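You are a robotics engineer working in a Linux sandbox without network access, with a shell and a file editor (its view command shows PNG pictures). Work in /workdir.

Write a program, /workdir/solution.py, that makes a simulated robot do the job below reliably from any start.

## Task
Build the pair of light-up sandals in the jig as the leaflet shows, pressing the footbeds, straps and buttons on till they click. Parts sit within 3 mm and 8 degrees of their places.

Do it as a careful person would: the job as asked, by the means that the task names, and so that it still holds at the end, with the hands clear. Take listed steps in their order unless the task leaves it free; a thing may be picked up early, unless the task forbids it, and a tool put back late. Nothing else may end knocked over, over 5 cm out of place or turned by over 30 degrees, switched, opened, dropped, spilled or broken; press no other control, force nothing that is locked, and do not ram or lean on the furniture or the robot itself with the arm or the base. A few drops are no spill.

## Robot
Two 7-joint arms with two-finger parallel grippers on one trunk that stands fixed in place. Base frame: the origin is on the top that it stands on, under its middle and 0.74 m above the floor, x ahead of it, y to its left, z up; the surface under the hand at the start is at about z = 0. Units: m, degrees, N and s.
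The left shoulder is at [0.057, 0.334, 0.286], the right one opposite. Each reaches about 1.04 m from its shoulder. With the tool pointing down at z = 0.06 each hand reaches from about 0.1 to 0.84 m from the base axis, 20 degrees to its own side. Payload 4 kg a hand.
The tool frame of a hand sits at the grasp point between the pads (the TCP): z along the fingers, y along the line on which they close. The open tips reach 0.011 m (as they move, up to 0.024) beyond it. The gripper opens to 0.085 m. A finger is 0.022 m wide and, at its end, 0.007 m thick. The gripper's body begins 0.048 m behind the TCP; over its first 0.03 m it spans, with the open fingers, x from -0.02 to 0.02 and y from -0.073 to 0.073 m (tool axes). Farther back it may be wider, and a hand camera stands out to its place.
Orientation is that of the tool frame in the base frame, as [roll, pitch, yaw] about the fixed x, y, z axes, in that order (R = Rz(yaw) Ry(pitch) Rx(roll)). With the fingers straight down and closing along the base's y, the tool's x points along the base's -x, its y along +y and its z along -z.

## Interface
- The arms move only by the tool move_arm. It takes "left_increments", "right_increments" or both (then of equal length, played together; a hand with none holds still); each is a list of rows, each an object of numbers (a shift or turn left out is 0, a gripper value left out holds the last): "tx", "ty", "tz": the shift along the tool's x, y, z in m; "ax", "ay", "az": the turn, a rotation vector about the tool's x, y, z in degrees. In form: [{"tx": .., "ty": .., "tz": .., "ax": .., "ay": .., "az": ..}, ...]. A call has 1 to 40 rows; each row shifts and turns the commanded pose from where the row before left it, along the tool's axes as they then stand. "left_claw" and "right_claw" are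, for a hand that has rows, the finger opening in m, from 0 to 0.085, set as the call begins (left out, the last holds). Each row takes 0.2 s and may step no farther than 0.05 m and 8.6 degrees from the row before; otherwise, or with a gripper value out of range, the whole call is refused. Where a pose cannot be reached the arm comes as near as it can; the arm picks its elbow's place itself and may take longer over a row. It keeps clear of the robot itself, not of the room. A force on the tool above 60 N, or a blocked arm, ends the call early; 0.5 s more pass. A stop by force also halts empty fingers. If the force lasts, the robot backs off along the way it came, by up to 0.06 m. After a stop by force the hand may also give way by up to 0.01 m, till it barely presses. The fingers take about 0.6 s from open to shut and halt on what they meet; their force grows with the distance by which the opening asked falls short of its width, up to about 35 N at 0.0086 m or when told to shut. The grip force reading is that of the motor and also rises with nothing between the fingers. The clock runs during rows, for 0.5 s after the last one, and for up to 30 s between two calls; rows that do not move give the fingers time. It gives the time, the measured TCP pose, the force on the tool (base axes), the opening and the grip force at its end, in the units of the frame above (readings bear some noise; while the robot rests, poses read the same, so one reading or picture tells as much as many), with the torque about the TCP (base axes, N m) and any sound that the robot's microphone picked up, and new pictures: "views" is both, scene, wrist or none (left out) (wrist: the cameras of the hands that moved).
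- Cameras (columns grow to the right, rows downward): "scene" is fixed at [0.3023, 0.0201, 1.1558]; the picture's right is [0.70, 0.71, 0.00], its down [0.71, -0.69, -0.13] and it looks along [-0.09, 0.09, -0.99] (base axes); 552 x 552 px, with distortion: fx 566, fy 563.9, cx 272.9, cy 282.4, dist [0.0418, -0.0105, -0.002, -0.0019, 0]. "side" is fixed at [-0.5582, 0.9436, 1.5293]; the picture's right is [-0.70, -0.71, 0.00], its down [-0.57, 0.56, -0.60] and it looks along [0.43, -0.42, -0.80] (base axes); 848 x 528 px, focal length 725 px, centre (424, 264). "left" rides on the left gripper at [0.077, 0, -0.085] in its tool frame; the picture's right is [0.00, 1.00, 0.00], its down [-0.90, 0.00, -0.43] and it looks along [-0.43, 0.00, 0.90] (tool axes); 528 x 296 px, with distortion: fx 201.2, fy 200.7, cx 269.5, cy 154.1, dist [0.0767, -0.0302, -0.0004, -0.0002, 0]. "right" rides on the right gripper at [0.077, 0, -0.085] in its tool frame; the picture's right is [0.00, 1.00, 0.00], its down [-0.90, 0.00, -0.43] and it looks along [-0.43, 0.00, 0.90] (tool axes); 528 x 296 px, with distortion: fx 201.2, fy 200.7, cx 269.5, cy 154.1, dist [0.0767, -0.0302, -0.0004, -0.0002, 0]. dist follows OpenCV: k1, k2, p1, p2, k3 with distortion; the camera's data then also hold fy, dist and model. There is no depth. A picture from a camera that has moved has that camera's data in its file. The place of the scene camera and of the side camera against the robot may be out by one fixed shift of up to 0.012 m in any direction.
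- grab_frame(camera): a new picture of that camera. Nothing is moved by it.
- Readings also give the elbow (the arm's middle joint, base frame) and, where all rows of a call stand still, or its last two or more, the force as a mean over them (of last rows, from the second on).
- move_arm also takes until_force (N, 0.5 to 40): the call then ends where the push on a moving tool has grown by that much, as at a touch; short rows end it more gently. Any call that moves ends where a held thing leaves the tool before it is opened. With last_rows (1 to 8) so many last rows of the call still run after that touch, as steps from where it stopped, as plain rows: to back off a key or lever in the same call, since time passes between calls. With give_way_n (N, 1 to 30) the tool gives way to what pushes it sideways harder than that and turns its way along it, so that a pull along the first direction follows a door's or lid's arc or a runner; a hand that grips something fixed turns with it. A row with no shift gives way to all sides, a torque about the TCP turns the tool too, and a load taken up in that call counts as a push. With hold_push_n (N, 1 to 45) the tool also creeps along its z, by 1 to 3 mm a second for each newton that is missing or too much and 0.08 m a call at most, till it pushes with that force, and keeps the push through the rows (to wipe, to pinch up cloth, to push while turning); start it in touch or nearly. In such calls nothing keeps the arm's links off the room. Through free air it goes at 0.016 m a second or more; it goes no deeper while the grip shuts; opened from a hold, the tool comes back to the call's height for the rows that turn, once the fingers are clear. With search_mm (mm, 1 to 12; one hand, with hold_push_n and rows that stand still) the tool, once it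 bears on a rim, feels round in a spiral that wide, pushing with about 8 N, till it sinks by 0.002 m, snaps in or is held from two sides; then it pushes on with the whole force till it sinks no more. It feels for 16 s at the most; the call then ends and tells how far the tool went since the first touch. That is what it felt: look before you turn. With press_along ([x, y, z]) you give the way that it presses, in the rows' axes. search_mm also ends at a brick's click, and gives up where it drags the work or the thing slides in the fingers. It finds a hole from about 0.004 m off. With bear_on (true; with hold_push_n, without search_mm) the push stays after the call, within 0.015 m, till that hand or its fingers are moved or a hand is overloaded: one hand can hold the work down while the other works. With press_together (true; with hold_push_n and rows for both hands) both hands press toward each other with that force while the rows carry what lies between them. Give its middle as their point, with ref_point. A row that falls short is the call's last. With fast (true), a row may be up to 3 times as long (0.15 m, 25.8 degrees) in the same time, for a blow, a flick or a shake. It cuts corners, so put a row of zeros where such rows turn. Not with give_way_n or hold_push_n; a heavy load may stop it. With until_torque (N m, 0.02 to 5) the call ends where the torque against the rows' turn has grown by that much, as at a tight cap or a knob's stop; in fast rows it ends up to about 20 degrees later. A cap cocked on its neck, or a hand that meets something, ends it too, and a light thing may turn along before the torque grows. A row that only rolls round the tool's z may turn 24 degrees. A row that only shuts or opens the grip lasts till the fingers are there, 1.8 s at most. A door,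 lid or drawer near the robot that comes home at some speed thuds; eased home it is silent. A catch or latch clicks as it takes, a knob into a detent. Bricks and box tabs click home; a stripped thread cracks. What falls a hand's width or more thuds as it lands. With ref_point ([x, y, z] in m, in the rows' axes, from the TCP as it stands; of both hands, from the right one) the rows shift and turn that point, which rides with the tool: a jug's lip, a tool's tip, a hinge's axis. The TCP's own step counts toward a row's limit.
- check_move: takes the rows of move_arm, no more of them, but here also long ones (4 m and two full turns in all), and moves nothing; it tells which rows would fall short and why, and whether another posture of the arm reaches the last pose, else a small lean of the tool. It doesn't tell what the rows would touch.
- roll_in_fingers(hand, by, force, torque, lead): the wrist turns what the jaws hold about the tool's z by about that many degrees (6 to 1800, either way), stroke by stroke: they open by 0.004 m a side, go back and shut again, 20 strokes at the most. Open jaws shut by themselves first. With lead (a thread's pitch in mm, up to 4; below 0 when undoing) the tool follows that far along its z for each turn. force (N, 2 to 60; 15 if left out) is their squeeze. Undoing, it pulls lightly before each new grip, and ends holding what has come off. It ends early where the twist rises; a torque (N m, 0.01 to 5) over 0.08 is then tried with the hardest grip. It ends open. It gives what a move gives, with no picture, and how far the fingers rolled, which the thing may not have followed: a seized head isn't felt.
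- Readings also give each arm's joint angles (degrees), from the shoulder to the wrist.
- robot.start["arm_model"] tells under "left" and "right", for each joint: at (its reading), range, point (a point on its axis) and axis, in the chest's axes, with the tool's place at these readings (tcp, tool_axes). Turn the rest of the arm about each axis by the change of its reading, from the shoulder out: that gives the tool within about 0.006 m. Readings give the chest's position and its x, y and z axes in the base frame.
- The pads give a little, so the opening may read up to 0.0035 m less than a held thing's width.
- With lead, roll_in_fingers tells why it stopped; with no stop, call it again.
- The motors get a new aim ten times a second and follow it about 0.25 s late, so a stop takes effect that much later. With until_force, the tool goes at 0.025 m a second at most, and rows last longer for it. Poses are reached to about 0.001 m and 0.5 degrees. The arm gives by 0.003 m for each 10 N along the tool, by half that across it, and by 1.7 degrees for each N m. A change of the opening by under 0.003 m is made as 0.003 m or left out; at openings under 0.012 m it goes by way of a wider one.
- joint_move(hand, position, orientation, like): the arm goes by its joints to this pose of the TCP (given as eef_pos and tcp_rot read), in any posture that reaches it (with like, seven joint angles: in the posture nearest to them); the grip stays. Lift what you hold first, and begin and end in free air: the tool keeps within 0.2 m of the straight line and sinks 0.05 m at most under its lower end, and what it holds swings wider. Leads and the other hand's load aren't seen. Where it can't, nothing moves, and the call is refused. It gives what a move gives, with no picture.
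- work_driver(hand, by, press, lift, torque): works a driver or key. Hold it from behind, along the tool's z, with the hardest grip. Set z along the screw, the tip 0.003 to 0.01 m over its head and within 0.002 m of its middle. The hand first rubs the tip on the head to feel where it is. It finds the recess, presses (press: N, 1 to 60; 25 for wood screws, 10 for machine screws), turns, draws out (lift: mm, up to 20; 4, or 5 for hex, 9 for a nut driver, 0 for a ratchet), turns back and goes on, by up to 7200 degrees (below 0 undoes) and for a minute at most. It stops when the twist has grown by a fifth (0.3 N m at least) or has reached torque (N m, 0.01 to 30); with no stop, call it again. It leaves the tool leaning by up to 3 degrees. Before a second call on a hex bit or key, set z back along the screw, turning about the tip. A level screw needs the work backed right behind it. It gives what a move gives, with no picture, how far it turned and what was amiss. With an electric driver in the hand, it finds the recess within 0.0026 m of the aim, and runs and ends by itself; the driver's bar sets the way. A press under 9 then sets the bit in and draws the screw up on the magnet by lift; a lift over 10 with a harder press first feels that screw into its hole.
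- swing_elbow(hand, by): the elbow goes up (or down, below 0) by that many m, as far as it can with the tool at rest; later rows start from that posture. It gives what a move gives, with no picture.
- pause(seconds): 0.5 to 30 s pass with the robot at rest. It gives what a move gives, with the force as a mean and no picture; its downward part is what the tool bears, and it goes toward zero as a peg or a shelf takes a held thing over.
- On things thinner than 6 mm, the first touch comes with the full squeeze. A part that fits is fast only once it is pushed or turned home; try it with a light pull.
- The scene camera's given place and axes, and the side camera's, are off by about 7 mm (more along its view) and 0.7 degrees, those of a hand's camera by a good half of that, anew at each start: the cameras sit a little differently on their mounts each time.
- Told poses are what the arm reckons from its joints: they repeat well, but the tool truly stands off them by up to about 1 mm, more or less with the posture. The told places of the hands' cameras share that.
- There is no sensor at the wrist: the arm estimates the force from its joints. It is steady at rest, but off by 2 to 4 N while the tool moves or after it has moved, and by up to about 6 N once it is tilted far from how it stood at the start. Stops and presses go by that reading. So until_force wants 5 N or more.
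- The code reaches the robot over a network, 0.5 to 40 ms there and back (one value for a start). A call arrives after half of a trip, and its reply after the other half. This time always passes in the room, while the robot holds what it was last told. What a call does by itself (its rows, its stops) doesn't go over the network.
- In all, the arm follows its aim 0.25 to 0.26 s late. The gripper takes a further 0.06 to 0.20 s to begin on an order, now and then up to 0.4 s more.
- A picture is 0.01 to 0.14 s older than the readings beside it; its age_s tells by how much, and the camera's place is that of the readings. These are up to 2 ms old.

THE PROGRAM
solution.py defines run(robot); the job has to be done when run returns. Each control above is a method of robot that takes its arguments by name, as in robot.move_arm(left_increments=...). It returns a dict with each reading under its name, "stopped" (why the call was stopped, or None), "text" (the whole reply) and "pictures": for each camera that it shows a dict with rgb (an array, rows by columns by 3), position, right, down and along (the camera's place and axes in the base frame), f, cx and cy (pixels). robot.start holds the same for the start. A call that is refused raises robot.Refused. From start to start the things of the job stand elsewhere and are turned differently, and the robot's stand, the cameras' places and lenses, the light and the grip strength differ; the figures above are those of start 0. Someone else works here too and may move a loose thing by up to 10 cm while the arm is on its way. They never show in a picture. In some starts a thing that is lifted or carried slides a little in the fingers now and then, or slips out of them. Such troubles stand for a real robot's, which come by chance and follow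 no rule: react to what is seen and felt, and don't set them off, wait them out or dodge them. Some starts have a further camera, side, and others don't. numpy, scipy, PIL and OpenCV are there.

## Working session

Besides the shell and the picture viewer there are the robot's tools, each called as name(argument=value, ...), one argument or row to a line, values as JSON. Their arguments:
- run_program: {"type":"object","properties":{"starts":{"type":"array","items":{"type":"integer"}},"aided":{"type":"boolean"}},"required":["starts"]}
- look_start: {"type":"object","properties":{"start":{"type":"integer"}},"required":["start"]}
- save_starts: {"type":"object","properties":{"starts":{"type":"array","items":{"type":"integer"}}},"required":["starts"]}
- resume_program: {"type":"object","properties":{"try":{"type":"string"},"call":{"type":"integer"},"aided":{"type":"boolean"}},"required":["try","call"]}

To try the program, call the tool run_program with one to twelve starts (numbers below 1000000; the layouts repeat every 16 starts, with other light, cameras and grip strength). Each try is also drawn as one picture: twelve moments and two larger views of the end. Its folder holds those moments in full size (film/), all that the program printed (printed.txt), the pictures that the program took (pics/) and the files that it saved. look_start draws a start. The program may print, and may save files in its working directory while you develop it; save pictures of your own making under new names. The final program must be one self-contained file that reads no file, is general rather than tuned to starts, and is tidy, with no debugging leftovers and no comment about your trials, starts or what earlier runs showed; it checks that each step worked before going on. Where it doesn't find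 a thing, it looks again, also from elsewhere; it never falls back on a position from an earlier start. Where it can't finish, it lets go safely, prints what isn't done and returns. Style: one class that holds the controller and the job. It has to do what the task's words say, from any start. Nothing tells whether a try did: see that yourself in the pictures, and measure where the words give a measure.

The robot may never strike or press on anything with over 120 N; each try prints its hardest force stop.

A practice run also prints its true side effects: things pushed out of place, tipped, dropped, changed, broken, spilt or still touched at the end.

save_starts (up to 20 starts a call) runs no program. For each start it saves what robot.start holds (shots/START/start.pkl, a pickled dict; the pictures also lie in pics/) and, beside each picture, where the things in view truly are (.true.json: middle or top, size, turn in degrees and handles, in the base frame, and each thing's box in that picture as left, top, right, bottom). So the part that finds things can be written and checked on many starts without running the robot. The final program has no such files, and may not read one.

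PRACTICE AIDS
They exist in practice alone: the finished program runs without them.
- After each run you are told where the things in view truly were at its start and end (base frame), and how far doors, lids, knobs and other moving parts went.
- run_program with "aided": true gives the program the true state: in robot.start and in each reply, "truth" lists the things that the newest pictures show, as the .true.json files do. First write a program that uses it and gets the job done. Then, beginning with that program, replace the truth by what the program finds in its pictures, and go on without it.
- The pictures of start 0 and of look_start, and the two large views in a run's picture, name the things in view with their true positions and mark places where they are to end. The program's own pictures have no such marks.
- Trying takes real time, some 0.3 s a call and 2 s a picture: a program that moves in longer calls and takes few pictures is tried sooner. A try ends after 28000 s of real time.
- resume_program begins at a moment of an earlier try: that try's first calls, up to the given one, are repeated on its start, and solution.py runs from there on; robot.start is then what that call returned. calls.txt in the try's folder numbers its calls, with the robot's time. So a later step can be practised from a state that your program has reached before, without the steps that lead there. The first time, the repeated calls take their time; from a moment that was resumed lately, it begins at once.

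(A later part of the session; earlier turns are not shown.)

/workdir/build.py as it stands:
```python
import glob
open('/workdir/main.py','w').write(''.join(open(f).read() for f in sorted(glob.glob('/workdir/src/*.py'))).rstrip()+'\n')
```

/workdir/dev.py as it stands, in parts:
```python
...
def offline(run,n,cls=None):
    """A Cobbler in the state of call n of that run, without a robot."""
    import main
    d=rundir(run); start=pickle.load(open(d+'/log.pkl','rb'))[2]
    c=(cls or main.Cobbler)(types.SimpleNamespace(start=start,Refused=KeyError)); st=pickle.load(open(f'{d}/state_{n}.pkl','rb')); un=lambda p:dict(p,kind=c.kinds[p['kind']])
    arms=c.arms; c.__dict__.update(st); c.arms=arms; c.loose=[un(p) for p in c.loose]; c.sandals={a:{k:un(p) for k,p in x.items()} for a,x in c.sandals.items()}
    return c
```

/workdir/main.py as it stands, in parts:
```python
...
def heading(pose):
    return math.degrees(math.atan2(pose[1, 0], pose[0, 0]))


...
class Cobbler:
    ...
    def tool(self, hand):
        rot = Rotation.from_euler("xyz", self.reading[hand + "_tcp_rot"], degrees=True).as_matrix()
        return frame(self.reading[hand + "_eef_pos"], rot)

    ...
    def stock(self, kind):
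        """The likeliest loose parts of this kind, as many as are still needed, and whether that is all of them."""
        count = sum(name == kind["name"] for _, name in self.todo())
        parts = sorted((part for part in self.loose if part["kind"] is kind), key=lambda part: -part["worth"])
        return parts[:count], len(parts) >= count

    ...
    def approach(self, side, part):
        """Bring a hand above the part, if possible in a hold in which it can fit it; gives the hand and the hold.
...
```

```bash
cd /workdir && cat src/7_place.py src/9_end.py && cat dev.py
```

```text
    # ------------------------------------------------------------ fitting a part

    def see_support(self, view, side, kind):
        """Update the poses of the jig and all in it from what the part goes into or onto, or from its neighbour."""
        side = side if self.sandals[side] else self.other(side)
        sandal = self.sandals[side]
        support = sandal.get(kind.get("stud", side + " outsole"))
        model, before = (support["kind"]["model"], support["pose"]) if support else (self.jig_model, self.jig)
        if support and kind["family"] != "brown" and "stud" not in kind:
            model = outsole_shape(side, min(len(sandal) - bool(self.held), 3))
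        pose, quality = self.fit(view, model, before, (1.5, 1.5, 0.1, 0.03, 0.03, 1), (4, 3, 2),
                                 others=self.bodies([part for part in self.built() if part is not support]))
        if quality < 0.3:
            raise RuntimeError("its seat isn't where it should be")
        self.jig = pose @ inv(before) @ self.jig
        for part in self.built():
            part["pose"] = pose @ inv(before) @ part["pose"]

    def align(self, side, hand, kind, near):
        """Look at the part and its seat; gives the pose of the tool at which the part would sit in it.

        Near its pocket an inlay's edges can't be told from the pocket's."""
        view = self.look(hand)
        if (kind["force"] or not near) and self.see_load(view) > 0.0025:
            raise RuntimeError("it has slid in the fingers")
        self.see_support(view, side, kind)
        return min((seat @ inv(self.held["grip"]) for seat in twins(kind, self.seat(side, kind))),
                   key=lambda tool: length(twist(inv(self.aim[hand]) @ tool)[3:]))

    def enter(self, hand, kind, home):
        """Lower the part over its seat, at one spot after the other, till it goes past the rim."""
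        for x, y in [(0, 0), *circle(0.0009, 6)[[0, 3, 1, 4, 2, 5]], *circle(0.0018, 12)]:
            spot = home @ frame([x, y, 0])
            self.move(hand, raised(spot, kind["entry"] + 0.0034))
            if self.sink(hand, raised(spot, kind["inside"])):
                return
            self.move(hand, raised(self.aim[hand], 0.004))
        self.held["trusted"] = False
        raise RuntimeError("it doesn't go into its seat")

    def push(self, hand, force):
        """Push straight down till a click is heard or the force is reached, then ease off."""
        for _ in range(round(force / STIFFNESS / 0.002) + 3):
            if self.clicked or self.lag(hand) * STIFFNESS > force:
                break
            self.move(hand, raised(self.aim[hand], -0.002))
        self.move(hand, raised(self.aim[hand], max(self.lag(hand) - 0.0005, 0)), step=0.004)

    def press_from_above(self, hand, kind, seat, force):
        """Press on the part with the finger tips; gives how far it then stands above its seat."""
        y, top, opening = kind["top"]
        tool = frame(carry(seat, np.array([0, y, top + tip_reach(opening)])), self.aim[hand][:3, :3])
        self.move(hand, raised(tool, 0.035), claw=opening, rest=3)
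        self.move(hand, raised(tool, -0.001), step=0.004, until_force=7)
        self.push(hand, force)
        height = (self.tool(hand) - tool)[2, 3]
        self.rise(hand)
        return height

    def confirm(self, side, hand, kind):
        """Count the part as fitted if it clicks or lies flush and, if it is an outsole, is seen in its nest."""
        seat = self.seat(side, kind)
        if not kind["clicks"]:
            fitted = self.press_from_above(hand, kind, seat, 7) < 0.0012
        else:
            if not self.clicked:
                self.press_from_above(hand, kind, seat, 38)
            fitted = self.clicked
        if fitted and not self.sandals[side]:
            view = self.look(hand)
            view["hiders"].append((kind["model"], seat))
            self.see_support(view, side, kind)
            seat, quality = self.fit(view, kind["model"], self.seat(side, kind), (1.5, 1.5, 0.1, 0.03, 0.03, 3),
                                     others=self.bodies(self.built()))
            fitted = quality > 0.5 and length((seat - self.seat(side, kind))[:3, 3]) < 0.002
        if fitted:
            self.sandals[side][kind["name"]] = dict(kind=kind, pose=seat)
        return fitted

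    def place(self, side):
        """Bring the held part into its seat and push it home."""
        hand, kind = self.held["hand"], self.held["kind"]
        if not self.reach([hand], *self.ways_in(side, kind, self.held["grip"])):
            raise RuntimeError("the hand can't get to its seat")
        home = self.align(side, hand, kind, near=False)
        self.move(hand, raised(home, kind["entry"] + 0.008), rest=4)
        home = self.align(side, hand, kind, near=True)
        self.clicked = False
        self.enter(hand, kind, home)
        if kind["force"]:
            self.push(hand, kind["force"])
        else:
            self.straddle = self.held["width"] + LEAST_STROKE
        self.let_go(hand)
        if not self.confirm(side, hand, kind):
            self.lose(home[:3, 3], fallen=True)
            raise RuntimeError("it doesn't sit in its seat")

    def settle(self, part):
        """If the part is an inlay that has fallen into an empty pocket, press it in; tells whether it sits there now."""
        kind = part["kind"]
        for side, name in self.todo():
            if name == kind["name"] and not kind["force"] and length(
                    middle(kind, part["pose"]) - middle(kind, self.seat(side, kind))) < 0.008:
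                grip = inv(frame((kind["top"][1] + tip_reach(0)) * Z, down(90)))
                reached, self.clicked = self.reach(SIDES, *self.ways_in(side, kind, grip)), False
                if reached and self.confirm(side, reached[0], kind):
                    self.forget(part)
                    return True
        return False

    # ------------------------------------------------------------ the job

    def install(self, side, kind):
        """Bring a part of this kind to its seat, beginning again from wherever it lies after a mishap."""
        self.last_place, self.shunned = carry(self.jig, X * (-0.4 if side == "left" else 0.4)), []
        for _ in range(20):
            try:
                self.get_clear()
                if self.held:
                    self.set_aside(side if self.held["kind"] is kind else None)
                hindrance, self.hindrance = self.hindrance, None
                if hindrance:
                    self.pick(None, hindrance)
                    continue
                part = self.find(kind)
                if part is None:
                    break
                if not self.settle(part) and self.pick(side, part):
                    self.place(side)
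                if kind["name"] in self.sandals[side]:
                    return
            except self.troubles as trouble:
                self.note(f"{kind['name']} for the {side} sandal: {trouble}")
        raise RuntimeError(f"the {kind['name']} for the {side} sandal couldn't be fitted")

    def todo(self):
        return [(side, step.format(side)) for step in STEPS for side in SIDES
                if step.format(side) not in self.sandals[side]]

    def prepare(self):
        """Find the jig and the leaflet, learn how both hands' cameras sit, and find the parts."""
        views = [self.as_view(name, picture) for name, picture in self.robot.start["pictures"].items()]
        self.find_jig(views)
        views = self.find_leaflet([view for view in views if view["name"] in SIDES])
        self.park("right")
        close_ups = self.calibrate("left") + self.calibrate("right")
        self.find_leaflet([dict(view, camera=view["tool"] @ self.mount[view["name"]]) for view in views])
        for view in close_ups:
            self.take_stock(view)
        self.survey()

    def finish(self):
        """Put down what is still in the hand, if need be right where it is, and take the hands clear."""
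        for attempt in range(4):
            try:
                self.get_clear()
                if self.held and attempt < 2:
                    self.set_aside(None)
                elif self.held:
                    self.move(self.active, raised(self.aim[self.active], -0.3), step=0.008, until_force=6)
                    self.let_go(self.active)
                return self.active and self.park(self.active)
            except self.troubles as trouble:
                self.note(trouble)

    def build(self):
        try:
            self.prepare()
            while self.todo():
                side, name = self.todo()[0]
                self.install(side, self.kinds[name])
        except self.troubles as trouble:
            self.note(trouble)
        self.finish()
        left = [f"{name} of the {side} sandal" for side, name in self.todo()]
        self.note("not done: " + ", ".join(left) if left else "both sandals are built")

def run(robot):
    Cobbler(robot).build()
"""Recording wrapper and replay robot (development only)."""
import pickle, sys, traceback, numpy as np
np.set_printoptions(precision=2,suppress=True,linewidth=220)
class Recorder:
    def __init__(s,robot,start=None):
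        s._r=robot; s.start=start or robot.start; s.Refused=robot.Refused; s._f=open('log.pkl','wb'); pickle.dump(('start',{},start or robot.start),s._f); s.n=0
    def __getattr__(s,name):
        def call(**kw):
            s.n+=1
            try: out=getattr(s._r,name)(**kw)
            except s.Refused as e:
                pickle.dump((name,kw,str(e)),s._f); s._f.flush(); s.refusals=s.__dict__.get('refusals',0)+1; raise
            pickle.dump((name,kw,out),s._f); s._f.flush(); return out
        return call
def records(path):
    out=[]
    with open(path,'rb') as f:
        while True:
            try: out.append(pickle.load(f))
            except (EOFError,pickle.UnpicklingError): return out
            if isinstance(out[-1],tuple) and out[-1][0]=='offset': out+=[('skip',{},'')]*(out.pop()[2])
class End(BaseException): pass
class Replay:
    class Refused(Exception): pass
        s.log=records(path); s.start=s.log[0][2]; s.n=0
    def __getattr__(s,name):
        def call(**kw):
            s.n+=1
            if s.n>=len(s.log) or s.log[s.n][0]!=name: raise End(f'call {s.n}: {name}')
            out=s.log[s.n][2]
            if isinstance(out,str): raise s.Refused(out)
            return out
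        return call
import types, cv2
def views(path,mounts=None):
    """Cobbler and {call number: view} of a recorded run."""
    import main
    L=records(path); c=main.Cobbler(types.SimpleNamespace(start=L[0][2],Refused=KeyError)); V={}
    if mounts: c.mount.update(mounts)
    for i,(n,kw,out) in enumerate(L):
        if isinstance(out,str): continue
        if 'left_eef_pos' in out: c.reading=out
        if n=='grab_frame': V[i]=c.as_view(kw['camera'],out['pictures'][kw['camera']])
    return c,V,L
def overlay(c,v,things,centre=None,half=(264,148),scale=2,others=(),cam=None,colors=[(0,255,0),(255,0,255),(255,255,0),(0,255,255)]):
    from main import inv,carry
    cam=v['camera'] if cam is None else cam
    ctr=np.array([264,148.]) if centre is None else c.pixels(v,carry(inv(cam),np.array(centre,float))); half=np.broadcast_to(half,2)
    M=np.array([[scale,0,(half[0]-ctr[0])*scale],[0,scale,(half[1]-ctr[1])*scale]])
    im=cv2.warpAffine(v['rgb'],M,(int(2*half[0]*scale),int(2*half[1]*scale)),flags=cv2.INTER_CUBIC).clip(0,255).astype(np.uint8)
    for k,(m,P) in enumerate(things):
        p=c.outline(v,m,inv(cam)@P,[(a,inv(cam)@b) for a,b in others if a is not m])[0]; at=c.pixels(v,carry(inv(cam)@P,p))
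        for a in at@M[:,:2].T+M[:,2]: cv2.circle(im,tuple(np.round(a*16).astype(int).tolist()),12,colors[k%len(colors)],-1,cv2.LINE_AA,4)
    return im

def traced(base):
    """Subclass that writes what it does into out.txt and its fits into fits.pkl."""
    import main, time
    from main import twist, inv, heading, length
    class T(base):
        patience=10
        def __init__(s,robot):
            s.out=open('out.txt','w'); s.fits=open('fits.pkl','wb'); s.t0=time.time(); s.depth=0; s.ctx=[]
            base.__init__(s,robot)
        def w(s,*a):
            print(f"{s.robot.n:4d} {s.reading['time']:6.1f} r{time.time()-s.t0:4.0f}",'  '*len(s.ctx),*a,file=s.out,flush=True)
        def note(s,*a):
            s.w('NOTE',*a)
            base.note(s,f'#{s.robot.n}',*[str(x)[:130] for x in a]); s.notes=getattr(s,'notes',0)+1
            if s.notes>s.patience: raise End()
        def fit(s,view,model,pose,spread,*a,**k):
            P,q=base.fit(s,view,model,pose,spread,*a,**k)
            who=sys._getframe(1).f_code.co_name
            if not who.startswith('recognise'):
                d=twist(inv(pose)@P); s.w('fit',who,'q%.2f'%q,'d',d[:3]*1e3,np.degrees(d[3:]),'at',P[:3,3]*1e3,'%.1f'%heading(P))
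                pickle.dump(dict(n=s.robot.n,who=who,view={k_:v for k_,v in view.items() if k_!='rgb'},model=model,before=pose,pose=P,q=q,others=k.get('others',())),s.fits); s.fits.flush()
            return P,q
        def play(s,hand,poses,claw=None,**how):
            try: return base.play(s,hand,poses,claw,**how)
            finally:
                r=s.reading; who=[f.name for f in traceback.extract_stack()[-4:-1] if f.name not in('move','play')][-1]
                extra={k:v for k,v in r.items() if not k.startswith(('left','right','chest')) and k not in('text','time','pictures','truth') and v}
                s.w(who,hand[0],'z%.1f'%(s.tool(hand)[2,3]*1e3),'err',(s.tool(hand)-s.aim[hand])[:3,3]*1e3,'F',r[hand+'_contact_force'],'w%.1f'%(r[hand+'_gripper_width']*1e3),'g',r[hand+'_finger_force'],extra or '')
    def wrapm(name,show):
        def f(s,*a,**k):
            s.w('>',name,show(s,*a)); s.ctx.append(name)
            try: return getattr(super(T,s),name)(*a,**k)
            finally: s.ctx.pop()
        setattr(T,name,f)
    def snap(s,side,kind):
        pack=lambda p:dict(p,kind=p['kind']['name'])
        st={k:getattr(s,k) for k in STATE}; st.update(loose=[pack(p) for p in s.loose],sandals={a:{n:pack(p) for n,p in d.items()} for a,d in s.sandals.items()})
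        pickle.dump(st,open(f'state_{s.robot.n}.pkl','wb'))
        return f"==== {side} {kind['name']}"
    wrapm('install',snap)
    wrapm('pick',lambda s,side,p:f"{p['pose'][:2,3]*1e3} {heading(p['pose']):.0f} worth {p['worth']:.2f}")
    wrapm('place',lambda s,*a:'')
    wrapm('set_aside',lambda s,*a:'')
    wrapm('press_from_above',lambda s,*a:'')
    wrapm('search',lambda s,*a:'')
    wrapm('enter',lambda s,h,k,home:f"home z {home[2,3]*1e3:.1f}")
    wrapm('travel',lambda s,h,t,q:f"{h} {t[:3,3]*1e3} yaw {heading(t):.0f} lean {np.degrees(np.arccos(-t[2,2].clip(-1,1))):.0f}")
    return T

STATE='reading aim resting mount jig leaflet unseen active straddle arms random last_place interest'.split()
def resumed(cls,robot,run,n):
    """cls in the state that it had at call n of that run."""
    import glob
    d=rundir(run); r=Recorder(robot,pickle.load(open(d+'/log.pkl','rb'))[2]); r.n=n
    pickle.dump(('offset',{},n),r._f)
    c=cls(r); st=pickle.load(open(f'{d}/state_{n}.pkl','rb')); un=lambda p:dict(p,kind=c.kinds[p['kind']])
    c.__dict__.update(st); c.loose=[un(p) for p in c.loose]; c.sandals={a:{k:un(p) for k,p in x.items()} for a,x in c.sandals.items()}
    c.prepare=lambda:True
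    return c

def go(c):
    import time
    t=time.time()
    try: c.build()
    except End: print('gave up')
    print('refusals',c.robot.__dict__.get('refusals',0),'real %.0f'%(time.time()-t))

def rundir(key):
    import glob
    a,_,b=key.partition('_')
    return glob.glob(f'/workdir/runs/{int(a):03d}_start{b or "*"}')[0]

def offline(run,n,cls=None):
    """A Cobbler in the state of call n of that run, without a robot."""
    import main
    d=rundir(run); start=pickle.load(open(d+'/log.pkl','rb'))[2]
    c=(cls or main.Cobbler)(types.SimpleNamespace(start=start,Refused=KeyError)); st=pickle.load(open(f'{d}/state_{n}.pkl','rb')); un=lambda p:dict(p,kind=c.kinds[p['kind']])
    arms=c.arms; c.__dict__.update(st); c.arms=arms; c.loose=[un(p) for p in c.loose]; c.sandals={a:{k:un(p) for k,p in x.items()} for a,x in c.sandals.items()}
    return c
```

```bash
cd /workdir && python3 build.py && cat tmp/why.py tmp/loc.py && cat py && ls runs && ls runs/019_start33 | head -40
```

```text
import sys,dev,main,numpy as np,pickle,time
from main import *
run,n=sys.argv[1],int(sys.argv[2]); name=sys.argv[3]; P=np.array([float(sys.argv[4]),float(sys.argv[5]),0])/1000; yaw=float(sys.argv[6])
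c=dev.offline(run,n); kind=c.kinds[name]; pose=frame(P,yaw=yaw)
print('jig',c.jig[:3,3])
for p in c.loose:
    if length(p['pose'][:3,3]-P)<0.2: print(p['kind']['name'],p['pose'][:2,3]*1e3,heading(p['pose']))
dots=c.obstacles([p for p in c.loose if length(p['pose'][:3,3]-P)>0.01],P)
for dd,lab in ((dots,'with neighbours'),(dots[:0],'alone')):
 for f in (c.fitting_holds,c.fetching_holds):
  t0=time.time(); H=list(f(kind,pose,dd)); print(lab,f.__name__,len(H),'%.2f s'%(time.time()-t0))
  for hand in SIDES if H else []:
    costs,_=c.rank(hand,[[raised(t,LIFT),t] for _,t,_ in H],np.array([w for *_,w in H])+0.006)
    c2,_=c.rank(hand,[[t] for _,t,_ in H],np.array([w for *_,w in H])+0.006)
    for (k,t,w),a,b in zip(H,costs,c2):
        if np.isfinite(b): print(hand,'w',w,'z',t[:3,2].round(2),'x',t[:3,0].round(2),'%.1f | %.1f %.1f'%(k,a,b))
"""loc.py RUN... : locate on the recorded drops"""
import sys,pickle,cv2,numpy as np,dev,tools,os,time
from main import *
from multiprocessing import Pool
def one(job):
    key,k,D=job; d=dev.rundir(key); L=dev.records(d+'/log.pkl'); c=dev.offline(key,D['state']); V=[]
    for i,(nm,kw,out) in enumerate(L[:D['calls'][-1]+1]):
        if isinstance(out,str): continue
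        if 'left_eef_pos' in out: c.reading=out
        if i in D['calls']: V.append(c.as_view(kw['camera'],out['pictures'][kw['camera']])); truth=out.get('truth',[]); V[-1]['truth']=truth
    kind=c.kinds[D['name']]; c.last_place=D['place']*[1,1,0]; t=time.time()
    clues=c.clues(V[0],kind)
    if not clues: return f"{key} {k} {D['name']} no clue",None
    score,pose=c.locate(kind,V[1:],clues[0]); t=time.time()-t
    if pose is None: return f"{key} {k} {D['name']} clue {clues[0]} none",None
    T=[x for v in V for x in v['truth'] if x['name']==D['name']]; dots=kind['model']['dots']; mid=carry(pose,(dots.min(0)+dots.max(0))/2)
    tr=min(T,key=lambda x:length(np.array(x['centre'])-mid)) if T else None
    txt=f"{key} {k} {D['name']:13s} {len(clues)} score {score:.2f} tilt {np.degrees(np.arccos(pose[2,2].clip(-1,1))):.0f} yaw {heading(pose):.0f} low {carry(pose,dots)[:,2].min()*1e3:.1f} t{t:.0f}"
    if tr: txt+=f" | err {((mid-tr['centre'])*1e3).round(1)} tilt {tr.get('tilt')} yaw {tr.get('yaw')}"
    half=max(35,int(np.ptp(dots)*600)); ims=[dev.overlay(c,v,[(kind['model'],pose)],centre=mid,half=half,scale=100/half,others=v['hiders']) for v in V[1:]]
    ims=[cv2.resize(i,(200,200)) for i in ims]
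    while len(ims)<3: ims.append(0*ims[0])
    cv2.putText(ims[0],f"{key} {k} {score:.2f}",(3,14),0,0.45,(255,255,0))
    return txt,np.hstack(ims)
if __name__=='__main__':
    jobs=[]
    for a in sys.argv[1:]:
        key,_,ks=a.partition(':'); f=dev.rundir(key)+'/drops.pkl'
        if os.path.exists(f): jobs+=[(key,k,D) for k,D in enumerate(pickle.load(open(f,'rb'))) if not ks or str(k) in ks]
    rows=[]
    for txt,im in Pool(2).imap(one,jobs):
        print(txt,flush=True)
        if im is not None: rows.append(im)
    for i in range(0,len(rows),12): tools.save('a%d'%(i//12),tools.grid(rows[i:i+12],2))
#!/bin/sh
PYTHONPATH=/workdir:$PYTHONPATH exec python3 "$@"
002_start5
003_start0
004_start0
005_start0
006_start0
007_start0
007_start13
007_start15
007_start2
007_start3
007_start4
007_start6
007_start9
008_start4
009_start4
010_start4
011_start4
012_start4
013_start4
014_start4
015_start4
016_start0
016_start1
016_start2
017_start10
017_start11
017_start12
017_start14
017_start16
017_start17
017_start7
017_start8
018_start18
018_start19
018_start20
018_start21
018_start22
018_start23
018_start24
018_start25
019_start26
019_start28
019_start29
019_start30
019_start32
019_start33
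019_start39
019_start40
calls.txt
film
film.png
fits.pkl
log.pkl
out.txt
pics
printed.txt
solution.py
state_119.pkl
state_177.pkl
state_223.pkl
state_253.pkl
state_307.pkl
state_32.pkl
state_359.pkl
state_390.pkl
state_420.pkl
state_449.pkl
state_481.pkl
state_67.pkl
```

```bash
cd /workdir && cat > tmp/appr.py <<'EOF'
import sys,dev,main,numpy as np,time
from main import *
for run,n,side,name in (('19_33',481,'right','toe strap'),('19_33',481,'left','toe strap'),('19_28',650,'right','heel strap')):
    c=dev.offline(run,n); kind=c.kinds[name]
    def travel(hand,tool,posture):
        print('  travel',hand,tool[:3,3].round(3),np.degrees(posture).round(0)); return True
    c.travel=travel; c.move=lambda *a,**k:None
    for part in c.stock(kind)[0]:
        t=time.time()
        try:
            hand,hold=c.approach(side,part); print(run,name,part['pose'][:2,3].round(3),hand,'final',hold['final'],'skew %.0f'%heading(hold['turn']),'t%.1f'%(time.time()-t))
        except RuntimeError as e: print(run,name,part['pose'][:2,3].round(3),e)
EOF
./py tmp/appr.py; grep -n "====" runs/019_start28/out.txt | tail -5
```

```text
  travel left [ 0.2  -0.48  0.16] [ 66.  71.  -0.  28. -47.  67.  80.]
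19_33 toe strap [ 0.19 -0.5 ] left final False skew 32 t0.3
  travel left [ 0.2  -0.48  0.16] [ 66.  71.  -0.  28. -47.  67.  80.]
19_33 toe strap [ 0.19 -0.5 ] left final False skew 32 t0.3
  travel right [ 0.22 -0.46  0.16] [ -6.  10.  -0. 135.  27.  53.  36.]
19_28 heel strap [ 0.23 -0.47] right final False skew -18 t0.4
543: 503  953.7 r 984  > install ==== right toe strap
581: 536  999.8 r1029  > install ==== left instep strap
635: 586 1080.5 r1105  > install ==== right instep strap
672: 618 1120.7 r1148  > install ==== left heel strap
710: 650 1181.7 r1214  > install ==== right heel strap
```

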